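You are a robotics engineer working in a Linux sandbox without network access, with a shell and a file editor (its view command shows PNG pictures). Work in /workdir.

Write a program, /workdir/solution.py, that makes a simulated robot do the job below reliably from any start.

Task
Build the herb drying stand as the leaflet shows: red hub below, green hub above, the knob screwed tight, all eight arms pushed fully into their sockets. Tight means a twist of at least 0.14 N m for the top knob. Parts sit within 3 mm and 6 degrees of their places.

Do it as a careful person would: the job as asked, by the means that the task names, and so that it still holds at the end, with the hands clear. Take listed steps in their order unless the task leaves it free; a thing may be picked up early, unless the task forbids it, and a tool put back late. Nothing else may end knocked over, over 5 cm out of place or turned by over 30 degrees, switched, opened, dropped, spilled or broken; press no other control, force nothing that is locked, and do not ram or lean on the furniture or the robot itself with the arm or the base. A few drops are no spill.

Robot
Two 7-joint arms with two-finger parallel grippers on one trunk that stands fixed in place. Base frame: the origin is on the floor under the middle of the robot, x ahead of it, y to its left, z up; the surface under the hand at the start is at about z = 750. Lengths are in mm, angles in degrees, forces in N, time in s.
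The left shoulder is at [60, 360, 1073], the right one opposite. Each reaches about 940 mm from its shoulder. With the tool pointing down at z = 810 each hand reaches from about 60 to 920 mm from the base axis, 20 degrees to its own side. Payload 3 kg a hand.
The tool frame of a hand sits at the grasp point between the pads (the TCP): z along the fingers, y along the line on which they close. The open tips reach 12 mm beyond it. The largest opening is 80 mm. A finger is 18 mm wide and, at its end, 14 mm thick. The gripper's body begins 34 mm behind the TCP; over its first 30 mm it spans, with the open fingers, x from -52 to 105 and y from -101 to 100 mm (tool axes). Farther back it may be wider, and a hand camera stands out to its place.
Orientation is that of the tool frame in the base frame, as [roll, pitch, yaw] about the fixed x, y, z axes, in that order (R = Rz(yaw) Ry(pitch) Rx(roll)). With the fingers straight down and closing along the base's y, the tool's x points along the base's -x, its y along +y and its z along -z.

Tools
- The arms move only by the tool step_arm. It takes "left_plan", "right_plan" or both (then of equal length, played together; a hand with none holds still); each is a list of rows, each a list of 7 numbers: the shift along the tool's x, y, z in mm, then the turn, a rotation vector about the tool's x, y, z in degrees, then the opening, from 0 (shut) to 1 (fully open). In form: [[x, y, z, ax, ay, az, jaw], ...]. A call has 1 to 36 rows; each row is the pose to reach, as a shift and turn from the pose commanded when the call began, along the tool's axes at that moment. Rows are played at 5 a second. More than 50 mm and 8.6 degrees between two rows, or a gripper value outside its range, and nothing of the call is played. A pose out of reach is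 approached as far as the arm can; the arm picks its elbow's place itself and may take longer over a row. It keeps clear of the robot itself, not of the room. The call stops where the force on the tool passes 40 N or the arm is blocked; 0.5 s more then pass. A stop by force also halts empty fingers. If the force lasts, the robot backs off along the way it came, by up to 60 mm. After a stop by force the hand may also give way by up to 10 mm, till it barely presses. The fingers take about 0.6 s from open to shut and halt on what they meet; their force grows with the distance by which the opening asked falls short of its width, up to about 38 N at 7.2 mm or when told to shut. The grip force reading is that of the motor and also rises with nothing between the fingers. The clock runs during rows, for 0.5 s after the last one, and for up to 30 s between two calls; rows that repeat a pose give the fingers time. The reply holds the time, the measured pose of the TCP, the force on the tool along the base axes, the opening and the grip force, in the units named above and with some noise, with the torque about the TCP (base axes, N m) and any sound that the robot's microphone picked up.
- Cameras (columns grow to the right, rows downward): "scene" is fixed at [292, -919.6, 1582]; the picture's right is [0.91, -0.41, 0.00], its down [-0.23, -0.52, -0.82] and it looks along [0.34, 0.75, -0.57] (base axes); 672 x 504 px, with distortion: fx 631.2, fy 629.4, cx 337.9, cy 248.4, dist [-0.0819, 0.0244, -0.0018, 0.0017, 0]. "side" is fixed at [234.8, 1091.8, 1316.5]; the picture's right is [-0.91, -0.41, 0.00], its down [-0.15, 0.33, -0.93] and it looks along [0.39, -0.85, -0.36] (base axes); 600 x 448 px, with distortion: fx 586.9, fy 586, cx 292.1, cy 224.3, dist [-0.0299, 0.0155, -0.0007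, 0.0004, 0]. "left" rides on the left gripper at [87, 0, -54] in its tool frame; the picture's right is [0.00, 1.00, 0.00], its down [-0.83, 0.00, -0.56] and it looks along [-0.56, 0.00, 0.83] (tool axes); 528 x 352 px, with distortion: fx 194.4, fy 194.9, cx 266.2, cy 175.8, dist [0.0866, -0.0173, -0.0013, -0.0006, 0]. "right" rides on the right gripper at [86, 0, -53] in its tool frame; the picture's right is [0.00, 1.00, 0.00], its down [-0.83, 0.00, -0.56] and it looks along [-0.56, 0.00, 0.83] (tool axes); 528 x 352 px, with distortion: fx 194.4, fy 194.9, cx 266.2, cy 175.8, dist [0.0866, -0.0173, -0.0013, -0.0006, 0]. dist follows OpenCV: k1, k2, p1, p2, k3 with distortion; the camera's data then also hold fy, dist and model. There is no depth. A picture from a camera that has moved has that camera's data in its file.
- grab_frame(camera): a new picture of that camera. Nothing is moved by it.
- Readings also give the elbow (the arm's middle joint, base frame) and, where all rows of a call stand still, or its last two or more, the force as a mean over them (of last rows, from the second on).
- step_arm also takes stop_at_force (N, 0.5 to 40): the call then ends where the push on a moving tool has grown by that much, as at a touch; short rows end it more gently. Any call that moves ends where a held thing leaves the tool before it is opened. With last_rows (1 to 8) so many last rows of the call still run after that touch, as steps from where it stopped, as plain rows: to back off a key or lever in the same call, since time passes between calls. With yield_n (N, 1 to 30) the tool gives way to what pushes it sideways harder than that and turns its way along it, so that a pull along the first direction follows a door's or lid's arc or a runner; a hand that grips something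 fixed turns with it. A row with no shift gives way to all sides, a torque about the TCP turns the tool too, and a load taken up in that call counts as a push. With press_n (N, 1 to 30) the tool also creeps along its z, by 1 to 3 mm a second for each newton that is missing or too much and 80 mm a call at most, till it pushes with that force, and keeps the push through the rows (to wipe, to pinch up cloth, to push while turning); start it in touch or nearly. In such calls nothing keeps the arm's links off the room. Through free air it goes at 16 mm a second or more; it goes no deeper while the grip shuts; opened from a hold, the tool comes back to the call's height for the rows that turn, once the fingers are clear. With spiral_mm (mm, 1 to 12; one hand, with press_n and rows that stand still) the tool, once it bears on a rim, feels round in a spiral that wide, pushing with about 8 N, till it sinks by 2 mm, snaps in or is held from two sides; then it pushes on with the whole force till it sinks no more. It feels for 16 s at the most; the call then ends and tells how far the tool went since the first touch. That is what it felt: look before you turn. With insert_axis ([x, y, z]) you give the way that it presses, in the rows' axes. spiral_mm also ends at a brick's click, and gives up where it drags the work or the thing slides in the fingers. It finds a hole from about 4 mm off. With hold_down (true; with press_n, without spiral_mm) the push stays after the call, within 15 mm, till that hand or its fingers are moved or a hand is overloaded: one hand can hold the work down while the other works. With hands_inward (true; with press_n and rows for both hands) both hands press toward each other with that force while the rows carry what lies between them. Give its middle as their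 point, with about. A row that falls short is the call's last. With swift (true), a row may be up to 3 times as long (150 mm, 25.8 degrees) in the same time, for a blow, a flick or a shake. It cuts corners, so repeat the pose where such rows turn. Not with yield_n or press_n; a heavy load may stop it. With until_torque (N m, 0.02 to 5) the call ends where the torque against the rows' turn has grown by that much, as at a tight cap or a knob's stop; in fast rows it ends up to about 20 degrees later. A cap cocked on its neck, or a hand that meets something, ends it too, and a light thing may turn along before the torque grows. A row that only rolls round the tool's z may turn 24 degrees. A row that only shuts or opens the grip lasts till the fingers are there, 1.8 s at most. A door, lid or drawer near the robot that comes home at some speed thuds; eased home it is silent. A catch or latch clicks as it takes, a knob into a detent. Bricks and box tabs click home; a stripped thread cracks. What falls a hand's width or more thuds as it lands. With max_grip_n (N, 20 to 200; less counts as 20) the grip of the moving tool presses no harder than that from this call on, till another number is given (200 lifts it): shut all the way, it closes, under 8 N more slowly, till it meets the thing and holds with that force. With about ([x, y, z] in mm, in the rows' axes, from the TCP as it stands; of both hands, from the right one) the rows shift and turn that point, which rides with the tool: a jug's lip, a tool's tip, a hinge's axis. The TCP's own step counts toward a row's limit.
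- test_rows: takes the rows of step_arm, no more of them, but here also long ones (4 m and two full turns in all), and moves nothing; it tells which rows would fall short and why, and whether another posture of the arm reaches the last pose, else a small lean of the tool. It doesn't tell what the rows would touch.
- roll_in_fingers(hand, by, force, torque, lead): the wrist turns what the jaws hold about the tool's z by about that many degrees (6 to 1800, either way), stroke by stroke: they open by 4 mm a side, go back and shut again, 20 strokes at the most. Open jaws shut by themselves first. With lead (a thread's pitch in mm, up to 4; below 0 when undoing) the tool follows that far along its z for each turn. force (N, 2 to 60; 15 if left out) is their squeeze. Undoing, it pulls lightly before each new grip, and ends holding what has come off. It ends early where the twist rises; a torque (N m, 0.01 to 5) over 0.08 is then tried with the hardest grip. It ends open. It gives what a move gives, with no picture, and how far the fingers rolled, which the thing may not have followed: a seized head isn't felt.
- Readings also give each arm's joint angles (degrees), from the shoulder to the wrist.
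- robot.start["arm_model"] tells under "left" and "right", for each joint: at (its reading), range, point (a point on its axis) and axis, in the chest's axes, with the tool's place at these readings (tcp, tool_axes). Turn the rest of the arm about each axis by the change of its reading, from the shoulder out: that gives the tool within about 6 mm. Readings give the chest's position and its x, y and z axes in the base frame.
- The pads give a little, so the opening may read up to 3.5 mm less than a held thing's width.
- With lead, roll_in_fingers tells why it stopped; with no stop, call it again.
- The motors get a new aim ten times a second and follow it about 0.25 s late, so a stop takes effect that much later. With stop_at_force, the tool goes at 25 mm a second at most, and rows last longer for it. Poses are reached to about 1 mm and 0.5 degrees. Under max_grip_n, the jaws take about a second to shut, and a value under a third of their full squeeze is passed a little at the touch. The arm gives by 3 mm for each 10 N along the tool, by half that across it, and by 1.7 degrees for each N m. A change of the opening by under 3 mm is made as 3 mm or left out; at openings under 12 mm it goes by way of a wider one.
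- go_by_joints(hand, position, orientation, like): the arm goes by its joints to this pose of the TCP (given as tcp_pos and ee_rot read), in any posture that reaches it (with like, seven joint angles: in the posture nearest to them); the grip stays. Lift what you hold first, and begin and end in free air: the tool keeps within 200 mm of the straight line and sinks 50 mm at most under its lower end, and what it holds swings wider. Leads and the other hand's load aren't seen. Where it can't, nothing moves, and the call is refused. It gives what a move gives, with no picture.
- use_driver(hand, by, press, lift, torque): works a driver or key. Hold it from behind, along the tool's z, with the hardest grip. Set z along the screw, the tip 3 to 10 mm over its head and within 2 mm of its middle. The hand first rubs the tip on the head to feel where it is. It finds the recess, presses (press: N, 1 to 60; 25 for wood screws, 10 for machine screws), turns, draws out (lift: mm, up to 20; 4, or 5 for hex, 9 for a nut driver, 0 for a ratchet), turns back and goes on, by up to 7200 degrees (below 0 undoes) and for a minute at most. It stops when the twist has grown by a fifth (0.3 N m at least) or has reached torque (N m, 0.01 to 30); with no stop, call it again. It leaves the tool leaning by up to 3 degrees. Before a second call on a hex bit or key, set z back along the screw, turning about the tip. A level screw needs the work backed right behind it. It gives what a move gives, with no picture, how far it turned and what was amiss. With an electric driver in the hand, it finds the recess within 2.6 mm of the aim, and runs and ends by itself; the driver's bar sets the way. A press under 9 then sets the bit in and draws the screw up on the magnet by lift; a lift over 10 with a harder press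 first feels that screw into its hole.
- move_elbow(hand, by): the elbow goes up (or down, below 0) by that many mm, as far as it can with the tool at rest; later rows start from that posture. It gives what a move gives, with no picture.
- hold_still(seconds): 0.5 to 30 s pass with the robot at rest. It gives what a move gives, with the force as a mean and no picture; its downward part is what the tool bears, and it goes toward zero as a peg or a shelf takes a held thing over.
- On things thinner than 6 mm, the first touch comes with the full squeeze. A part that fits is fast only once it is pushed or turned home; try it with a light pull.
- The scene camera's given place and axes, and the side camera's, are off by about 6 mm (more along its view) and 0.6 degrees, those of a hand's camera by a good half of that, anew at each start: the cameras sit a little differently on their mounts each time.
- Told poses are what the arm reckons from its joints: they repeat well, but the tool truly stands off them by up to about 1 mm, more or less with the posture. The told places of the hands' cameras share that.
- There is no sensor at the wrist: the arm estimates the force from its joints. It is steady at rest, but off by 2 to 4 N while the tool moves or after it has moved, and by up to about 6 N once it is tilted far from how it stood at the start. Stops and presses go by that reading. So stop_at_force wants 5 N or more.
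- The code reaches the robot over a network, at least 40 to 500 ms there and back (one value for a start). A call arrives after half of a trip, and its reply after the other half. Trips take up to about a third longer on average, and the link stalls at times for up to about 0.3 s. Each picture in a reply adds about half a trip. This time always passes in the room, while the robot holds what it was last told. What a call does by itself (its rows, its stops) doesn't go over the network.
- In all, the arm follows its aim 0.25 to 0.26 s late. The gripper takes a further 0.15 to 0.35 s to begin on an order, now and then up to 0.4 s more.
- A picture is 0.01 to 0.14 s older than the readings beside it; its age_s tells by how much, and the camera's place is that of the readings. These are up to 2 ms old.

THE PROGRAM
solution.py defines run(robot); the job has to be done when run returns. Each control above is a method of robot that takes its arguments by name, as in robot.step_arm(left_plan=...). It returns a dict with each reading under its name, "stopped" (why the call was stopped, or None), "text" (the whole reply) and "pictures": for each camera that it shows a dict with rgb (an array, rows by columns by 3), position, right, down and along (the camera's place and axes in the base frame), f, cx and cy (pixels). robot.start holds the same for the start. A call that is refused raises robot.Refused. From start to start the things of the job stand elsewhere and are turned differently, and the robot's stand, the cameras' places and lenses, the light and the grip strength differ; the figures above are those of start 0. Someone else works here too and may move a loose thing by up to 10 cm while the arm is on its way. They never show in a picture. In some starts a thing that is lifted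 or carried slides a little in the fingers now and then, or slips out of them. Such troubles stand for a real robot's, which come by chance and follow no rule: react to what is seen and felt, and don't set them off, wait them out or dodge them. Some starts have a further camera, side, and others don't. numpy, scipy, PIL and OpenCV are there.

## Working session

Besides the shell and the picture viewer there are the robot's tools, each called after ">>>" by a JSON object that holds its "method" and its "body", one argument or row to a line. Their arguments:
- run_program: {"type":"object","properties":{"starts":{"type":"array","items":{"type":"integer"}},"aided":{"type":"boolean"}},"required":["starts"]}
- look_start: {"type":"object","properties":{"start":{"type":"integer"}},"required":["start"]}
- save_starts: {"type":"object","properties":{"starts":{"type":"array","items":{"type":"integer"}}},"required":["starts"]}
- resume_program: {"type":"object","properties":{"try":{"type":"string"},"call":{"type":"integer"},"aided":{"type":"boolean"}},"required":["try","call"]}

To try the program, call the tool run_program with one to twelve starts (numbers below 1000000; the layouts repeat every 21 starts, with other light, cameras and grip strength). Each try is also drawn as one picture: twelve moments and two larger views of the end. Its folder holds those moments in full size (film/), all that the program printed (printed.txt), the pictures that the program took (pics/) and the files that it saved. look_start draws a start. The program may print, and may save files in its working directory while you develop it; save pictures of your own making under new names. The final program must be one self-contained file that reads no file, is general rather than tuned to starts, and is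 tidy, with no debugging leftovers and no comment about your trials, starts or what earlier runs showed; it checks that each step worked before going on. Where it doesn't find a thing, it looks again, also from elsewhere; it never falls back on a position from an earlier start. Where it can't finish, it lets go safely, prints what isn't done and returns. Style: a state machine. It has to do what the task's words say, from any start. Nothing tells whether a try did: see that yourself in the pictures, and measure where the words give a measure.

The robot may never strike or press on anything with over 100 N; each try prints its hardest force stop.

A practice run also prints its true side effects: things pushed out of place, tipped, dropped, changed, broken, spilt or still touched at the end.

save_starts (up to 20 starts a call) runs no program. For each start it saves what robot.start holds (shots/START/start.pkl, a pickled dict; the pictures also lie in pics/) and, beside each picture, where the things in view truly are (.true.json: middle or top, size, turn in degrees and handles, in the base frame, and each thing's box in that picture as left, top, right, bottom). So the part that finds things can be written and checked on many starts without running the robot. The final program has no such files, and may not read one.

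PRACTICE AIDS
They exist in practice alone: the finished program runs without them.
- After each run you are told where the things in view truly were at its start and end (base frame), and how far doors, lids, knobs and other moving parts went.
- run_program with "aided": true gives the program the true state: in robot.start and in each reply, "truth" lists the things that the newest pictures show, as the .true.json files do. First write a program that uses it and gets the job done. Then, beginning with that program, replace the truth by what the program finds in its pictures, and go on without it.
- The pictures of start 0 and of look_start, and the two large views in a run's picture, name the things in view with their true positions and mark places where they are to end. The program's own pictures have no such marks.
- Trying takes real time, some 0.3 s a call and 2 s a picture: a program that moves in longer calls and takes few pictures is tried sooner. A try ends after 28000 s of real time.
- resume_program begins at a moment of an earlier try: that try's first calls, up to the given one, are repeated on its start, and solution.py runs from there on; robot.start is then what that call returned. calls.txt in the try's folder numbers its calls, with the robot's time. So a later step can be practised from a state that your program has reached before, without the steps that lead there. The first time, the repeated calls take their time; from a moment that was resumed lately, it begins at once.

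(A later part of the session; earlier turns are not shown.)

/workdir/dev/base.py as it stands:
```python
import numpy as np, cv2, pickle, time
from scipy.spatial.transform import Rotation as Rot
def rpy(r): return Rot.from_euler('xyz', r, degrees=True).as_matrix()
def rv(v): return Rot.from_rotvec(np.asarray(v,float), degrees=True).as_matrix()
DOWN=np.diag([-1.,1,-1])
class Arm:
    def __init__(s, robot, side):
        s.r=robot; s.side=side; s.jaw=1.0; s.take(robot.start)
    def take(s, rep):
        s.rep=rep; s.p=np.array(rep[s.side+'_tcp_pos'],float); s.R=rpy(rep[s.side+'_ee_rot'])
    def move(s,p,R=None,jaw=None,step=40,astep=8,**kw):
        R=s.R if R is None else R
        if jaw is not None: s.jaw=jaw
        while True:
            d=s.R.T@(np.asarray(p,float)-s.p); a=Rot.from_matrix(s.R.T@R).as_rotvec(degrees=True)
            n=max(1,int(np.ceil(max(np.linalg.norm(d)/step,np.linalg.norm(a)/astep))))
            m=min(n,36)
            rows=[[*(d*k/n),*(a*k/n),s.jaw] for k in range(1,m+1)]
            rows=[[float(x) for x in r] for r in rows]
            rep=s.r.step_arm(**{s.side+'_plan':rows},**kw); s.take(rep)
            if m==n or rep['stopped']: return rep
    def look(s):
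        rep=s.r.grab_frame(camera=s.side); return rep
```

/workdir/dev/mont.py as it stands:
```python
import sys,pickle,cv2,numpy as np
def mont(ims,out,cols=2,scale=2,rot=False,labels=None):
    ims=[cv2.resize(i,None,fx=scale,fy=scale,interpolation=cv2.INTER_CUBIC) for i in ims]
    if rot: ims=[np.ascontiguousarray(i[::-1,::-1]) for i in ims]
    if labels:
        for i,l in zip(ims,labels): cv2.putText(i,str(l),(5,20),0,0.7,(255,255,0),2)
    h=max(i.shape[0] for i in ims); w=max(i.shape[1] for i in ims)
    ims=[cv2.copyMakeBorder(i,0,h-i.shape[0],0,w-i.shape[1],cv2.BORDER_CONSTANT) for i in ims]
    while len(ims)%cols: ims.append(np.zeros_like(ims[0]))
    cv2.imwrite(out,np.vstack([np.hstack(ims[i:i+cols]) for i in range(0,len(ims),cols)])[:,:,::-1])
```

View /tmp/a.png

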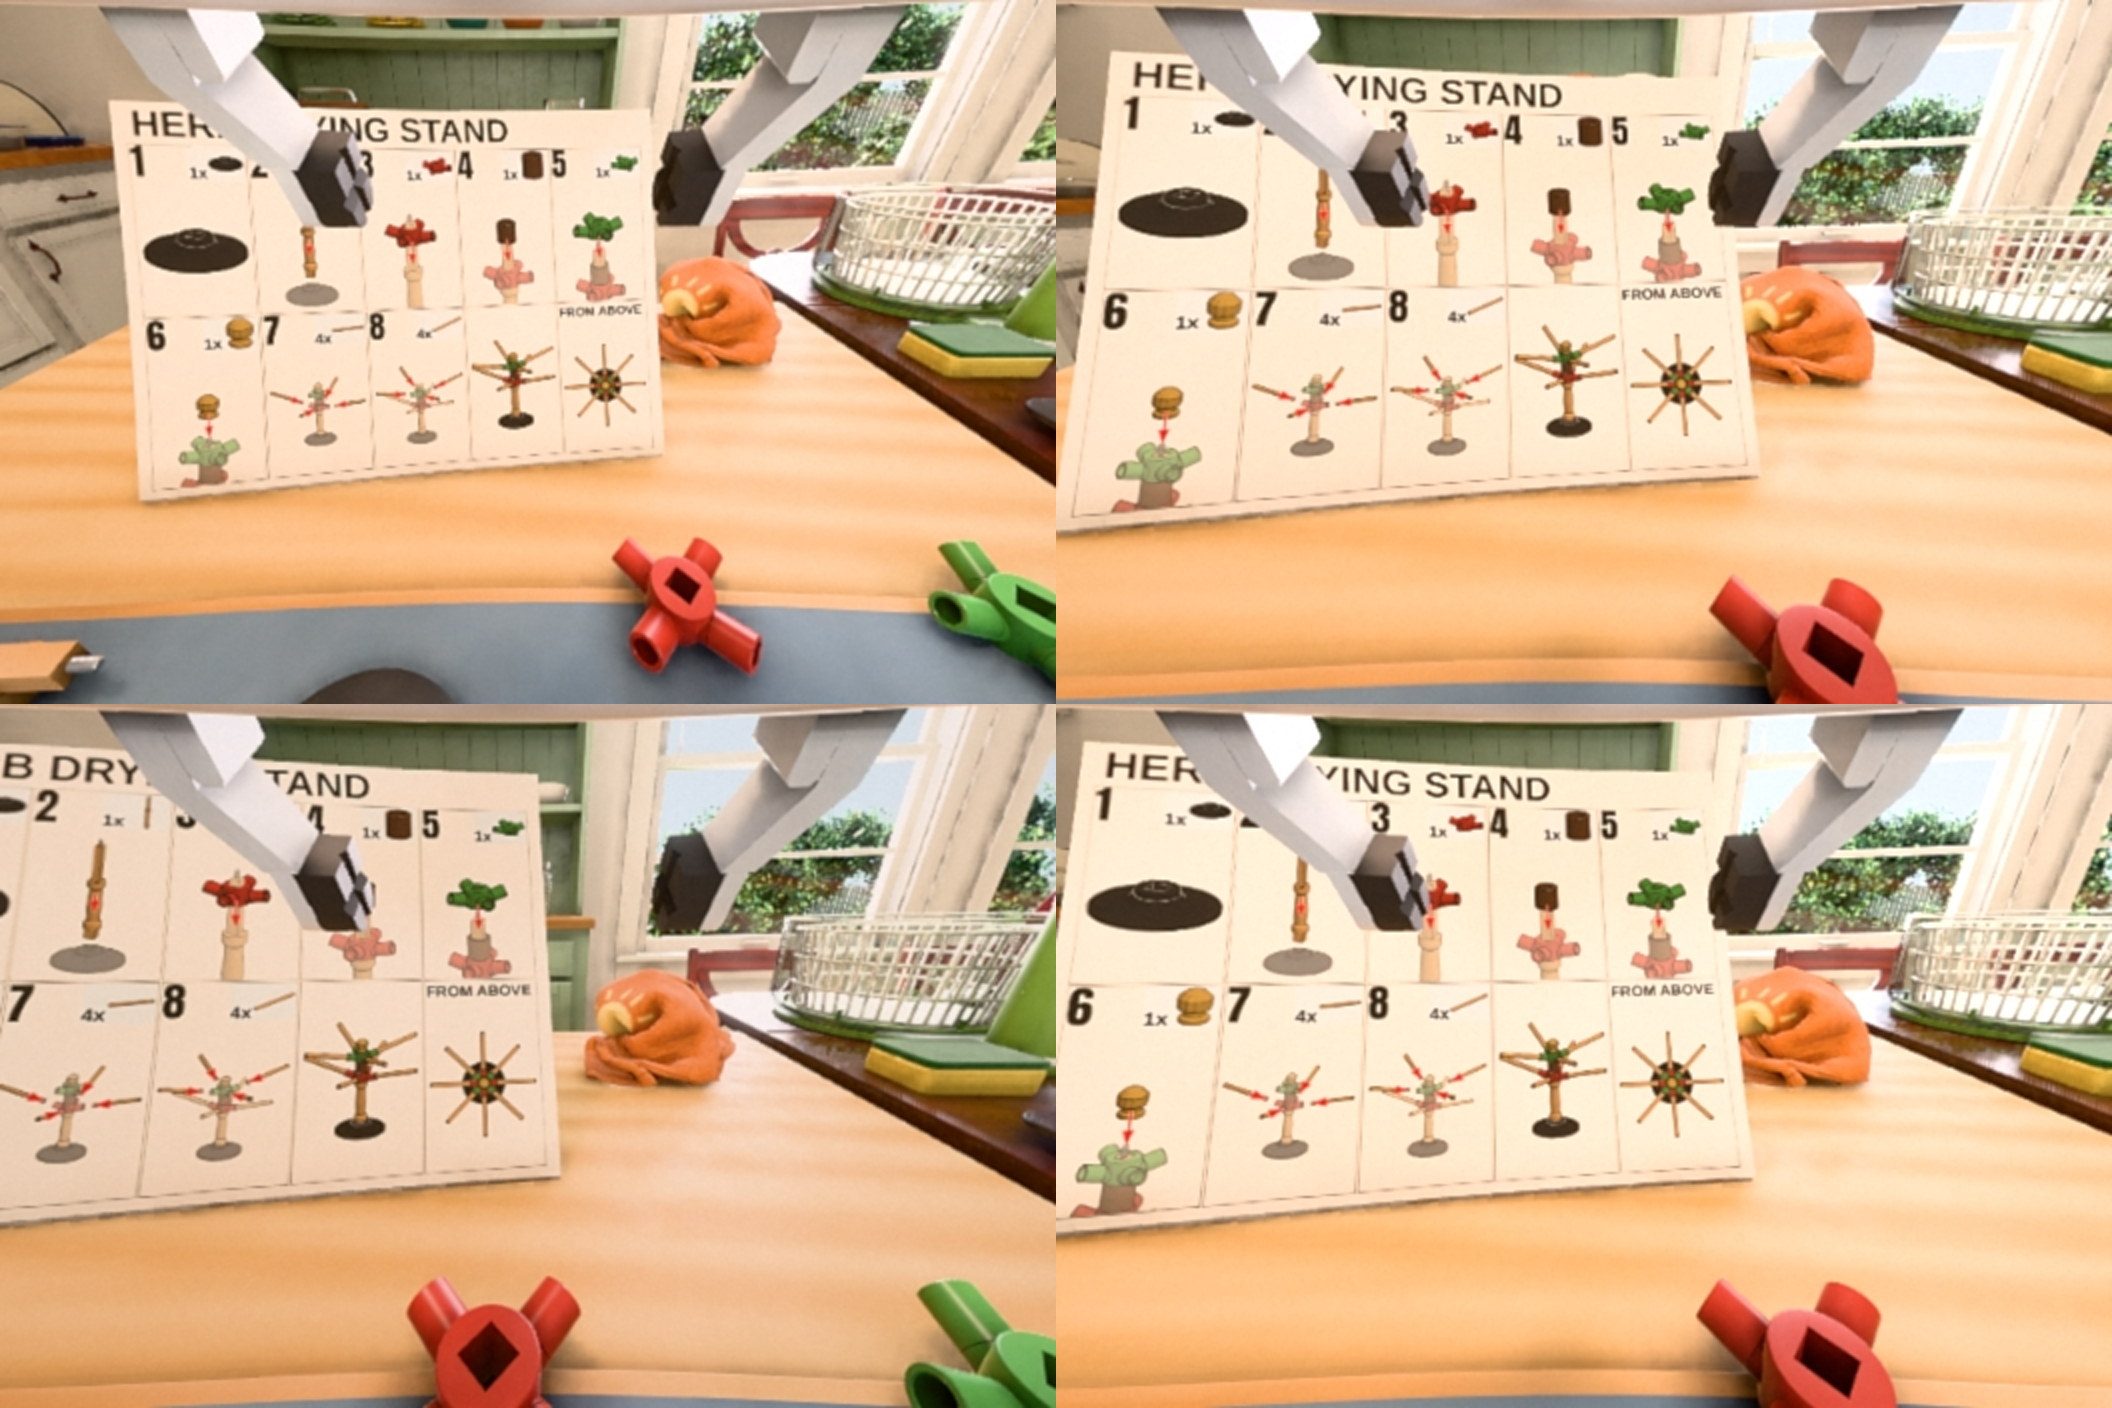

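View /tmp/b.png

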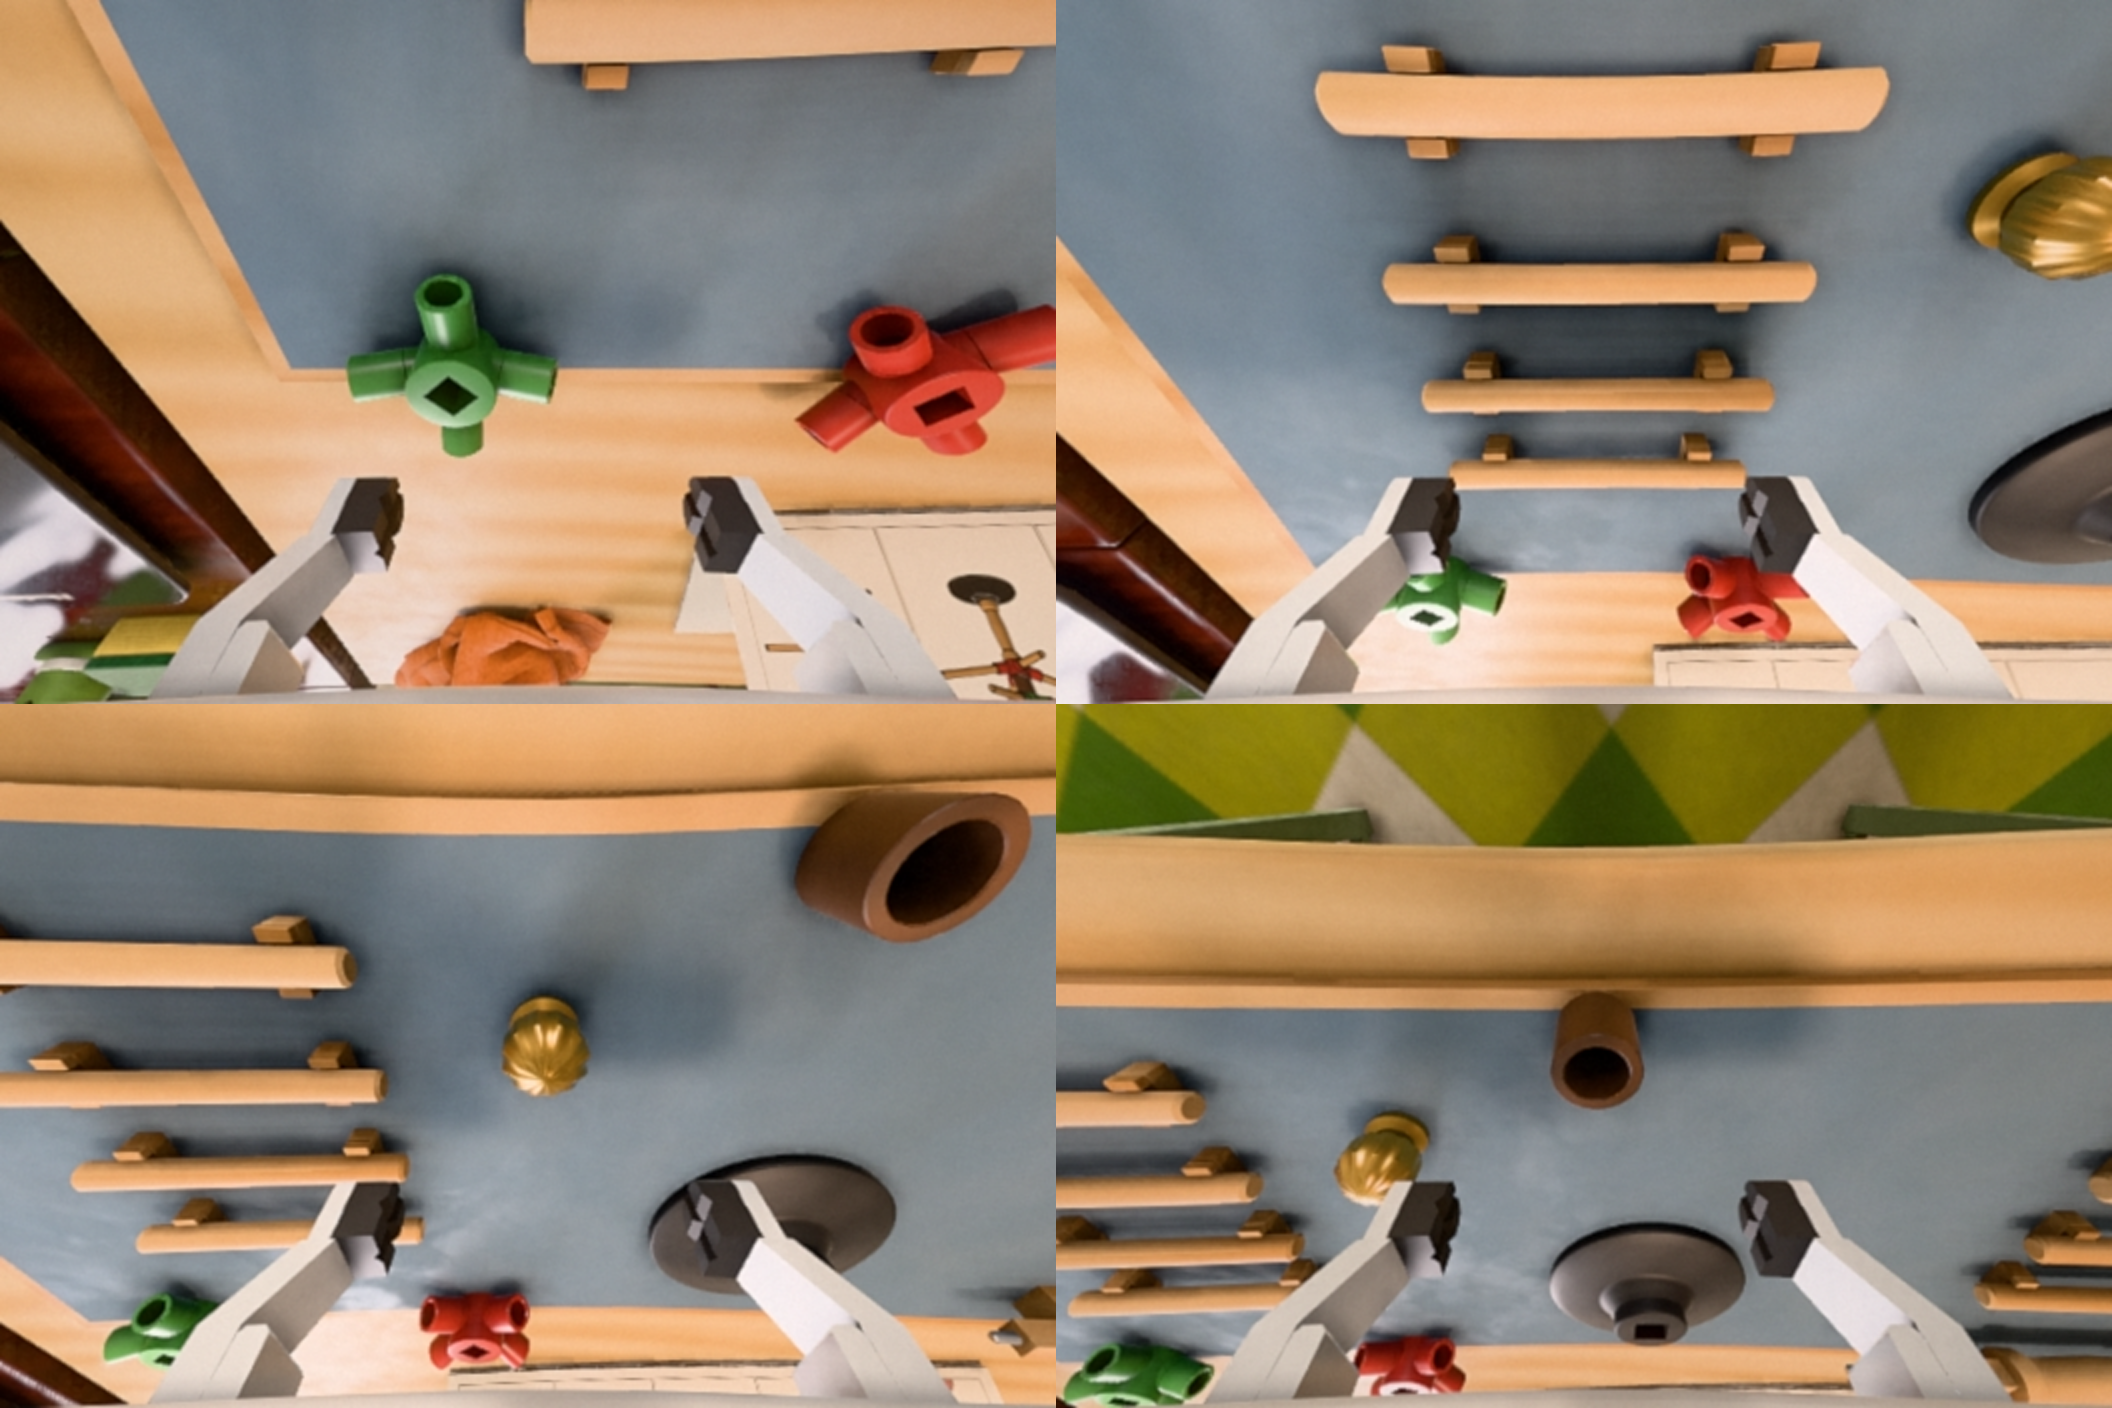

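View /tmp/c.png

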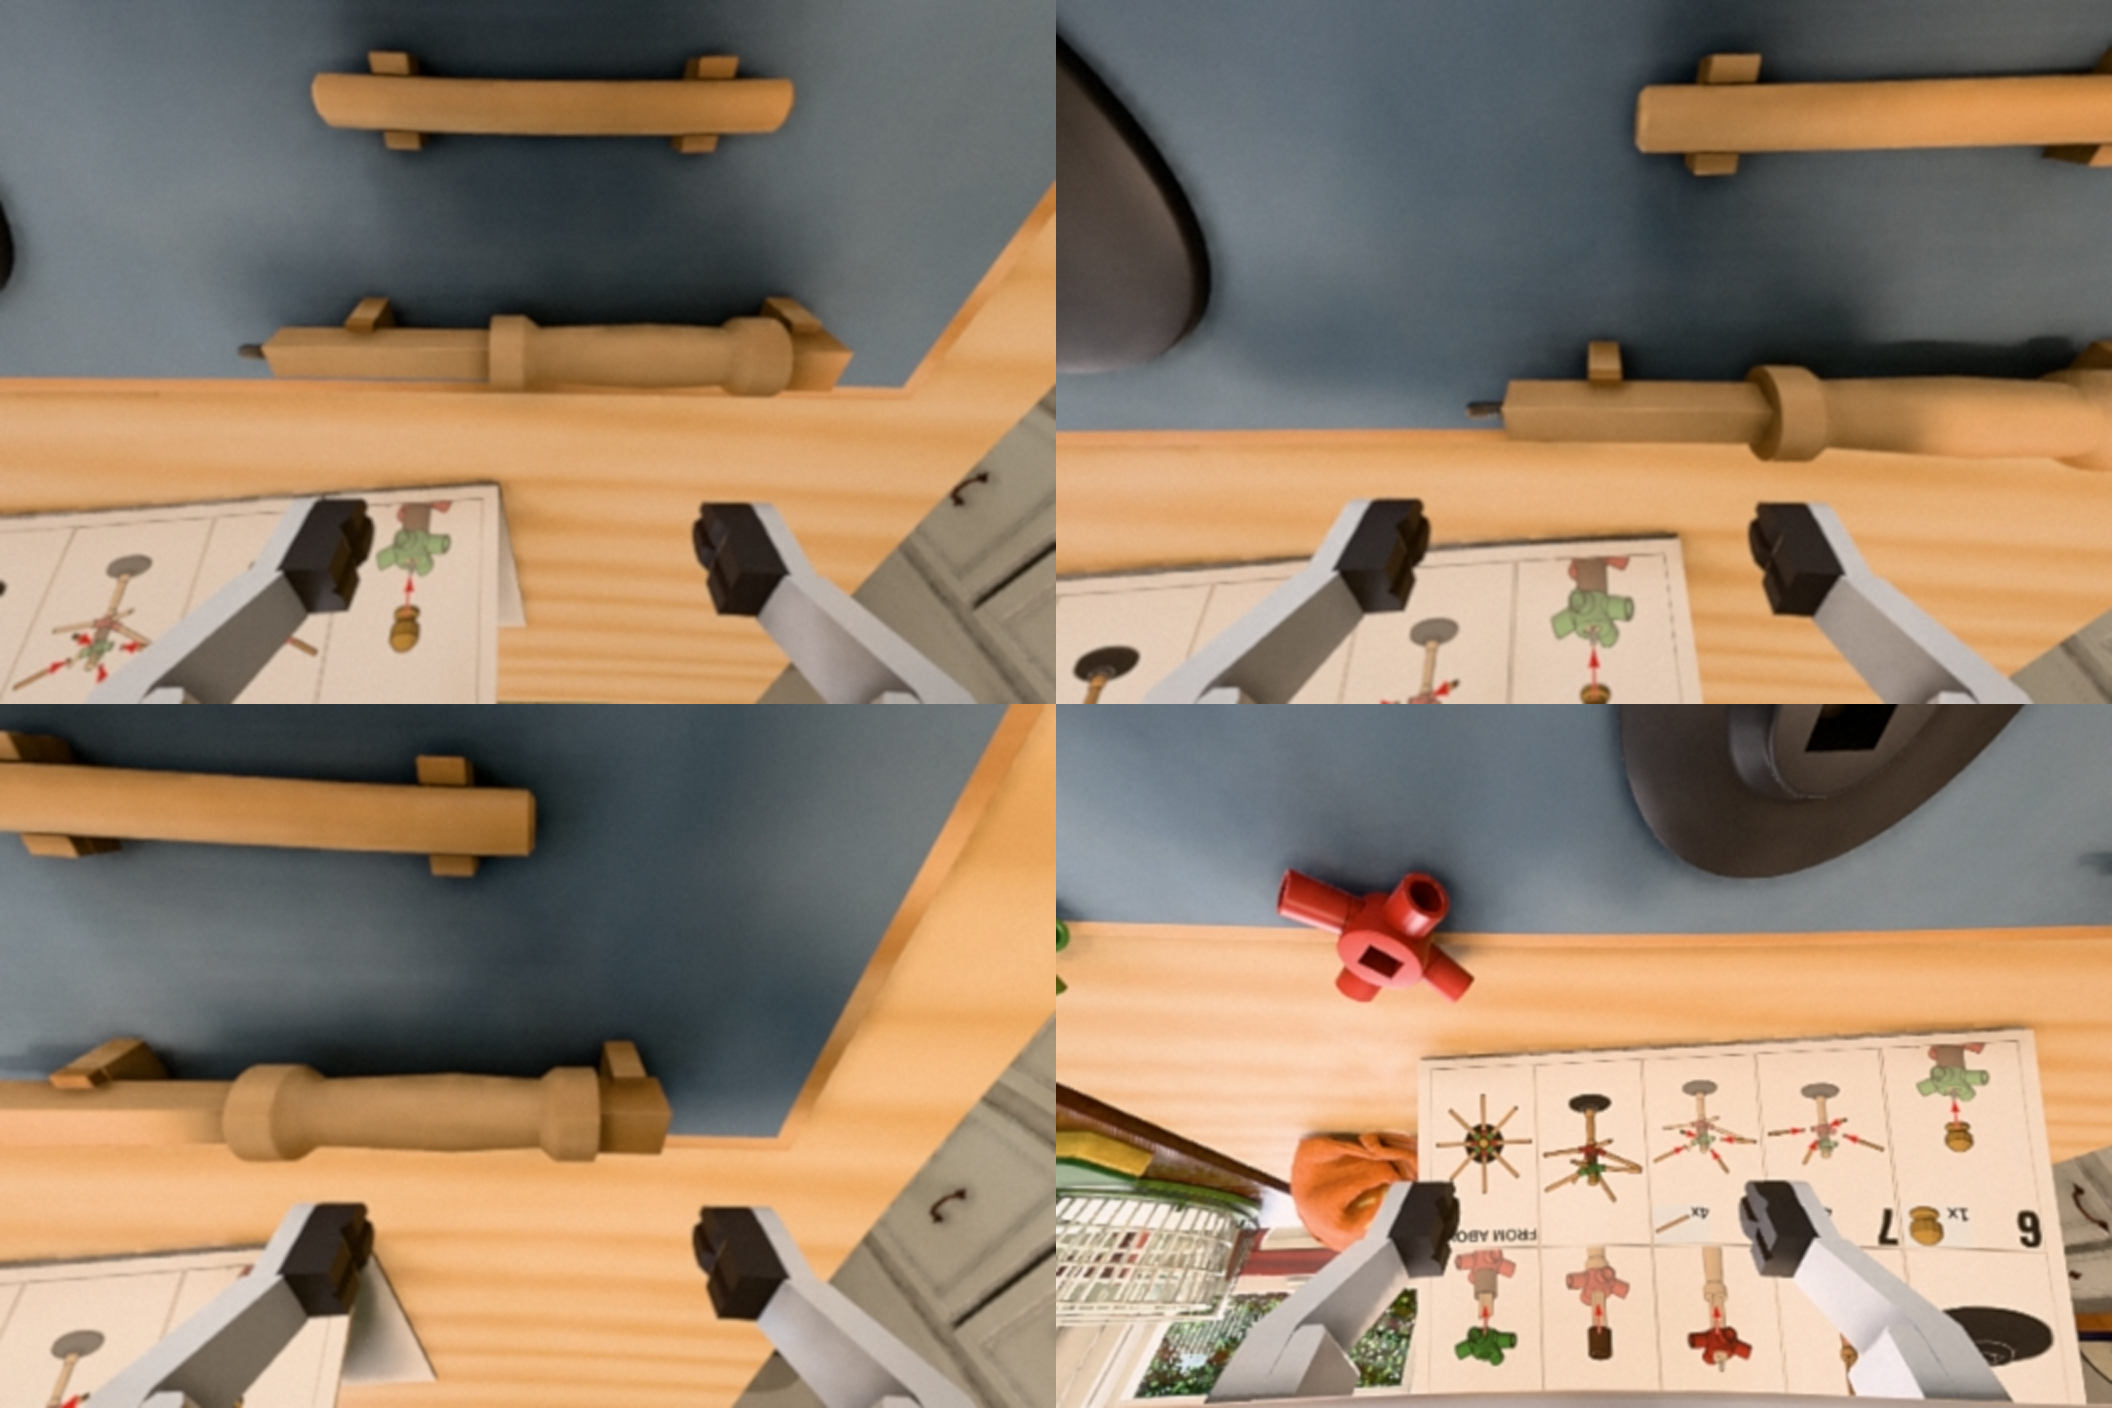

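```bash
cd /workdir; cat > dev/kin0.py <<'E'
import numpy as np, pickle
from scipy.spatial.transform import Rotation as Rot
def dh(a,d,al,th):
    c,s,ca,sa=np.cos(th),np.sin(th),np.cos(al),np.sin(al)
    return np.array([[c,-s,0,a],[s*ca,c*ca,-sa,-d*sa],[s*sa,c*sa,ca,d*ca],[0,0,0,1]])
P=[(0,0,0),(0,0,-90),(0,316,90),(82.5,0,90),(-82.5,384,-90),(0,0,90),(88,0,90)]
def fk(q):
    T=np.eye(4); out=[]
    for (a,d,al),t in zip(P,q):
        T=T@dh(a,d,np.radians(al),np.radians(t)); out.append(T)
    return out
for st in (0,1,5):
  s=pickle.load(open(f'shots/{st}/start.pkl','rb'))
  for side,sg in (('left',-1),('right',1)):
    m=s['arm_model'][side]; r=np.array(m['at'])
    q=np.array([sg*r[0],r[1],sg*r[2],-r[3],sg*r[4],180-r[5],sg*r[6]])
    F=fk(q)
    print(side,np.round(F[6][:3,3]+207*F[6][:3,2]+m['point'][0],1),m['tcp'],np.round(F[3][:3,3]+m['point'][0],1),m['point'][3])
    print(np.round(F[6][:3,:3].T@np.array(m['tool_axes']).T,3), m['range'])
E
python3 dev/kin0.py
```

```text
left [513.4 269.4 -54.8] [513.3, 269.5, -54.9] [ 80.8 350.2 325.8] [80.8, 350.2, 325.8]
[[-1. -0. -0.]
 [ 0. -1. -0.]
 [-0. -0.  1.]] [[-164.0, 164.0], [-99.0, 99.0], [-164.0, 164.0], [6.0, 174.0], [-164.0, 164.0], [-33.0, 179.0], [-209.0, 119.0]]
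right [ 668.5 -193.7   33.3] [668.5, -193.7, 33.2] [ 208.6 -323.8  288.6] [208.6, -323.8, 288.6]
[[-1.  0. -0.]
 [-0. -1. -0.]
 [-0. -0.  1.]] [[-164.0, 164.0], [-99.0, 99.0], [-164.0, 164.0], [6.0, 174.0], [-164.0, 164.0], [-33.0, 179.0], [-209.0, 119.0]]
left [630.9 261.4 -72. ] [630.9, 261.4, -72.0] [192.5 339.9 297.8] [192.5, 339.9, 297.8]
[[-1. -0. -0.]
 [ 0. -1. -0.]
 [-0. -0.  1.]] [[-164.0, 164.0], [-99.0, 99.0], [-164.0, 164.0], [6.0, 174.0], [-164.0, 164.0], [-33.0, 179.0], [-209.0, 119.0]]
right [ 500.8 -231.3   21.2] [500.8, -231.4, 21.2] [  47.6 -348.6  326.2] [47.6, -348.6, 326.2]
[[-1.  0. -0.]
 [-0. -1. -0.]
 [-0. -0.  1.]] [[-164.0, 164.0], [-99.0, 99.0], [-164.0, 164.0], [6.0, 174.0], [-164.0, 164.0], [-33.0, 179.0], [-209.0, 119.0]]
left [617.3  99.7  32.2] [617.2, 99.6, 32.3] [187.2 305.2 295.8] [187.2, 305.2, 295.8]
[[-1.  0.  0.]
 [-0. -1. -0.]
 [ 0. -0.  1.]] [[-164.0, 164.0], [-99.0, 99.0], [-164.0, 164.0], [6.0, 174.0], [-164.0, 164.0], [-33.0, 179.0], [-209.0, 119.0]]
right [ 479.9 -347.7    0.5] [479.9, -347.6, 0.5] [  16.4 -360.7  323.7] [16.4, -360.7, 323.7]
[[-1.  0. -0.]
 [-0. -1. -0.]
 [-0. -0.  1.]] [[-164.0, 164.0], [-99.0, 99.0], [-164.0, 164.0], [6.0, 174.0], [-164.0, 164.0], [-33.0, 179.0], [-209.0, 119.0]]
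```

```bash
cd /workdir; cat dev/base.py > solution.py; cat >> solution.py <<'E'
def run(robot):
    L=Arm(robot,'left'); R=Arm(robot,'right')
    log=[]
    def shot(a,p,Rm,name,cam=None,jaw=None):
        rep=a.move(p,Rm,jaw)
        print(name,rep['stopped'],a.p-np.array(p),rep[a.side+'_joint angles'])
        g=robot.grab_frame(camera=cam or a.side)
        log.append((name,{s:(np.array(rep[s+'_tcp_pos']),rpy(rep[s+'_ee_rot']),rep[s+'_width']) for s in ('left','right')},cam or a.side,g['pictures'][cam or a.side]))
        return rep
    Ry=lambda d: rv([0,d,0])@DOWN
    Rz=lambda d: rv([0,0,d])
    R.move([550,-330,1000],DOWN)
    L.move([680,100,950],DOWN)
    shot(L,[720,50,850],DOWN,'foot0')
    shot(L,[770,70,830],Rz(-20)@Ry(-10),'foot1')
    shot(L,[740,130,850],Rz(-50)@Ry(-10),'foot2')
    shot(L,[700,50,830],Ry(-10),'foot3',jaw=0)
    L.move([750,50,800],Ry(-10))
    rep=L.move([750,50,792],Ry(-10),stop_at_force=8); print(rep['text'])
    rep=L.move([785,50,792],Ry(-10),stop_at_force=25); print(rep['text'])
    L.move([740,50,830],Ry(-10))
    shot(L,[720,50,850],DOWN,'foot4',jaw=1)
    L.move([600,250,1000],DOWN)
    # right hand seen by the left camera
    R.move([600,-100,950],DOWN)
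    shot(L,[600,120,1000],Rz(-90)@Ry(-60),'hand1')
    shot(R,[600,-100,950],Rz(-90)@DOWN,'hand2',cam='left')
    shot(R,[600,-100,950],Rz(-180)@DOWN,'hand3',cam='left')
    shot(R,[600,-100,950],Rz(-90)@DOWN,'hand4',cam='left',jaw=0.15)
    shot(R,[600,-100,1050],Rz(-90)@Ry(60),'hand5',cam='left',jaw=1)
    pickle.dump(log,open('log.pkl','wb'))
E
```

```text
(no output)
```

>>> {"method": "run_program", "body": {
  "starts": [0],
  "aided": true
}}

```text
start 0: the program ran to its end; ended at 40 s after 28 calls; force stops 0; side effects: none; picture: runs/005_start0/film.png
truly, at the start (base frame, mm): herb stand post middle [850.0, 291.0, 782.0], turned 158.0 degrees; hub spacer middle [606.0, 18.0, 774.0], turned -37.0 degrees; drying arm middle [770.0, 295.0, 773.0], turned 0.0 degrees; drying arm middle [724.0, 295.0, 773.0], turned 0.0 degrees; drying arm middle [678.0, 295.0, 773.0], turned 0.0 degrees; drying arm middle [632.0, 295.0, 773.0], turned 0.0 degrees; red hub middle [878.0, -111.0, 772.0], turned 135.0 degrees; drying arm middle [770.0, -195.0, 773.0], turned 0.0 degrees; drying arm middle [724.0, -195.0, 773.0], turned 0.0 degrees; drying arm middle [678.0, -195.0, 773.0], turned 0.0 degrees; drying arm middle [632.0, -195.0, 773.0], turned 0.0 degrees; green hub middle [874.0, -289.0, 772.0], turned -46.0 degrees; top knob middle [660.0, -70.0, 775.0], turned -78.0 degrees; herb stand work board middle [740.0, 50.0, 765.0], turned -90.0 degrees; herb stand foot middle [790.0, 50.0, 773.0], turned -90.0 degrees
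truly, at the end (base frame, mm): herb stand post middle [850.0, 291.0, 782.0], turned 164.0 degrees; hub spacer middle [606.0, 18.0, 774.0], turned -37.0 degrees; drying arm middle [770.0, 295.0, 773.0], turned 0.0 degrees; drying arm middle [724.0, 295.0, 773.0], turned 0.0 degrees; drying arm middle [678.0, 295.0, 773.0], turned 0.0 degrees; drying arm middle [632.0, 295.0, 773.0], turned 0.0 degrees; red hub middle [878.0, -111.0, 772.0], turned 135.0 degrees; drying arm middle [770.0, -195.0, 773.0], turned 0.0 degrees; drying arm middle [724.0, -195.0, 773.0], turned 0.0 degrees; drying arm middle [678.0, -195.0, 773.0], turned 0.0 degrees; drying arm middle [632.0, -195.0, 773.0], turned 0.0 degrees; green hub middle [874.0, -289.0, 772.0], turned -46.0 degrees; top knob middle [660.0, -70.0, 775.0], turned -78.0 degrees; herb stand work board middle [740.0, 50.0, 765.0], turned -90.0 degrees; herb stand foot middle [815.0, 50.0, 773.0], turned -91.0 degrees
foot0 None [ 0.2 -0.5  0.2] [18.9, 47.5, 8.3, 80.7, -7.7, 52.4, 29.3]
foot1 None [-0.2  0.1  0. ] [14.0, 52.1, 10.7, 78.9, -12.7, 39.9, 8.9]
foot2 None [ 0.1 -0.5  0.1] [0.1, 43.8, 20.7, 93.4, -14.3, 37.1, -24.6]
foot3 None [0.2 0.  0. ] [23.2, 42.5, 3.4, 95.4, -11.6, 33.7, 35.0]
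time_s: 14.6
left_tcp_pos: [749.6, 49.8, 791.1]
left_ee_rot: [179.9, 10.1, -179.9]
left_force: [0.6, -1.0, 2.6]
left_ft_torque: [-0.06, 0.1, -0.06]
left_width: 0.0
left_grip_force: 28.7
left_joint angles: [22.3, 54.3, 3.1, 80.0, -11.1, 37.1, 32.3]
left_elbow: [339.9, 239.9, 1191.1]
right_tcp_pos: [550.0, -329.5, 1000.0]
right_ee_rot: [180.0, 0.1, 180.0]
right_force: [-0.7, 0.1, -0.8]
right_ft_torque: [-0.01, 0.03, -0.03]
right_width: 79.9
right_grip_force: 0.0
right_joint angles: [4.5, -4.5, -1.0, 135.1, -0.1, 49.3, 3.6]
right_elbow: [116.9, -357.1, 1393.9]
left joints allow a turn about the tool's z of: [260.0, -110.0]
chest position: [-0.2, -0.1, 1073.0]
chest axes: [[1.0, 0.0, 0.0001], [0.0, 1.0, 0.0], [-0.0001, 0.0, 1.0]]
time_s: 16.8
left_tcp_pos: [782.8, 49.5, 791.1]
left_ee_rot: [179.9, 9.7, -179.9]
left_force: [-7.7, -1.2, 1.8]
left_ft_torque: [0.0, -0.08, -0.01]
left_width: 0.0
left_grip_force: 28.6
left_joint angles: [21.4, 60.8, 3.5, 67.6, -10.1, 43.2, 29.8]
left_elbow: [352.2, 240.0, 1155.1]
right_tcp_pos: [549.9, -329.4, 1000.1]
right_ee_rot: [180.0, 0.1, 180.0]
right_force: [-0.5, -0.6, 1.0]
right_ft_torque: [0.0, -0.09, -0.1]
right_width: 79.9
right_grip_force: 0.1
right_joint angles: [4.5, -4.5, -1.0, 135.1, -0.1, 49.3, 3.6]
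right_elbow: [116.9, -357.1, 1393.9]
left joints allow a turn about the tool's z of: [250.0, -100.0]
chest position: [-0.3, -0.1, 1073.0]
chest axes: [[1.0, 0.0, 0.0002], [0.0, 1.0, 0.0], [-0.0002, 0.0, 1.0]]
foot4 None [ 0.  -0.8 -0.8] [20.0, 47.3, 6.8, 81.0, -6.7, 51.8, 28.3]
hand1 None [0.4 0.4 0.9] [-0.5, 12.7, 11.7, 122.5, 72.3, 60.4, -127.0]
hand2 None [ 0.3 -0.1  0.1] [27.8, 16.8, -2.2, 115.1, 1.0, 48.0, 115.3]
hand3 None [-0.2  0.   0.2] [92.5, 87.2, -98.7, 108.9, 84.6, 97.2, 118.5]
hand4 None [ 0.3 -0.4 -0.2] [92.9, 81.5, -95.4, 108.7, 80.0, 92.5, 73.8]
hand5 None [0.  0.3 0.4] [84.8, 52.3, -90.9, 120.8, 106.4, 105.9, 58.1]
```

```bash
cd /workdir; python3 -c "
import sys; sys.path.insert(0,'dev')
from mont import *
L=pickle.load(open('runs/005_start0/log.pkl','rb'))
D={l[0]:l[3]['rgb'] for l in L}
mont([D[k] for k in ['foot0','foot1','foot2','foot3']],'/tmp/a.png',scale=1.5)
mont([D[k] for k in ['hand1','hand2','hand3','hand5']],'/tmp/b.png',rot=True)
"
```

```text
(no output)
```

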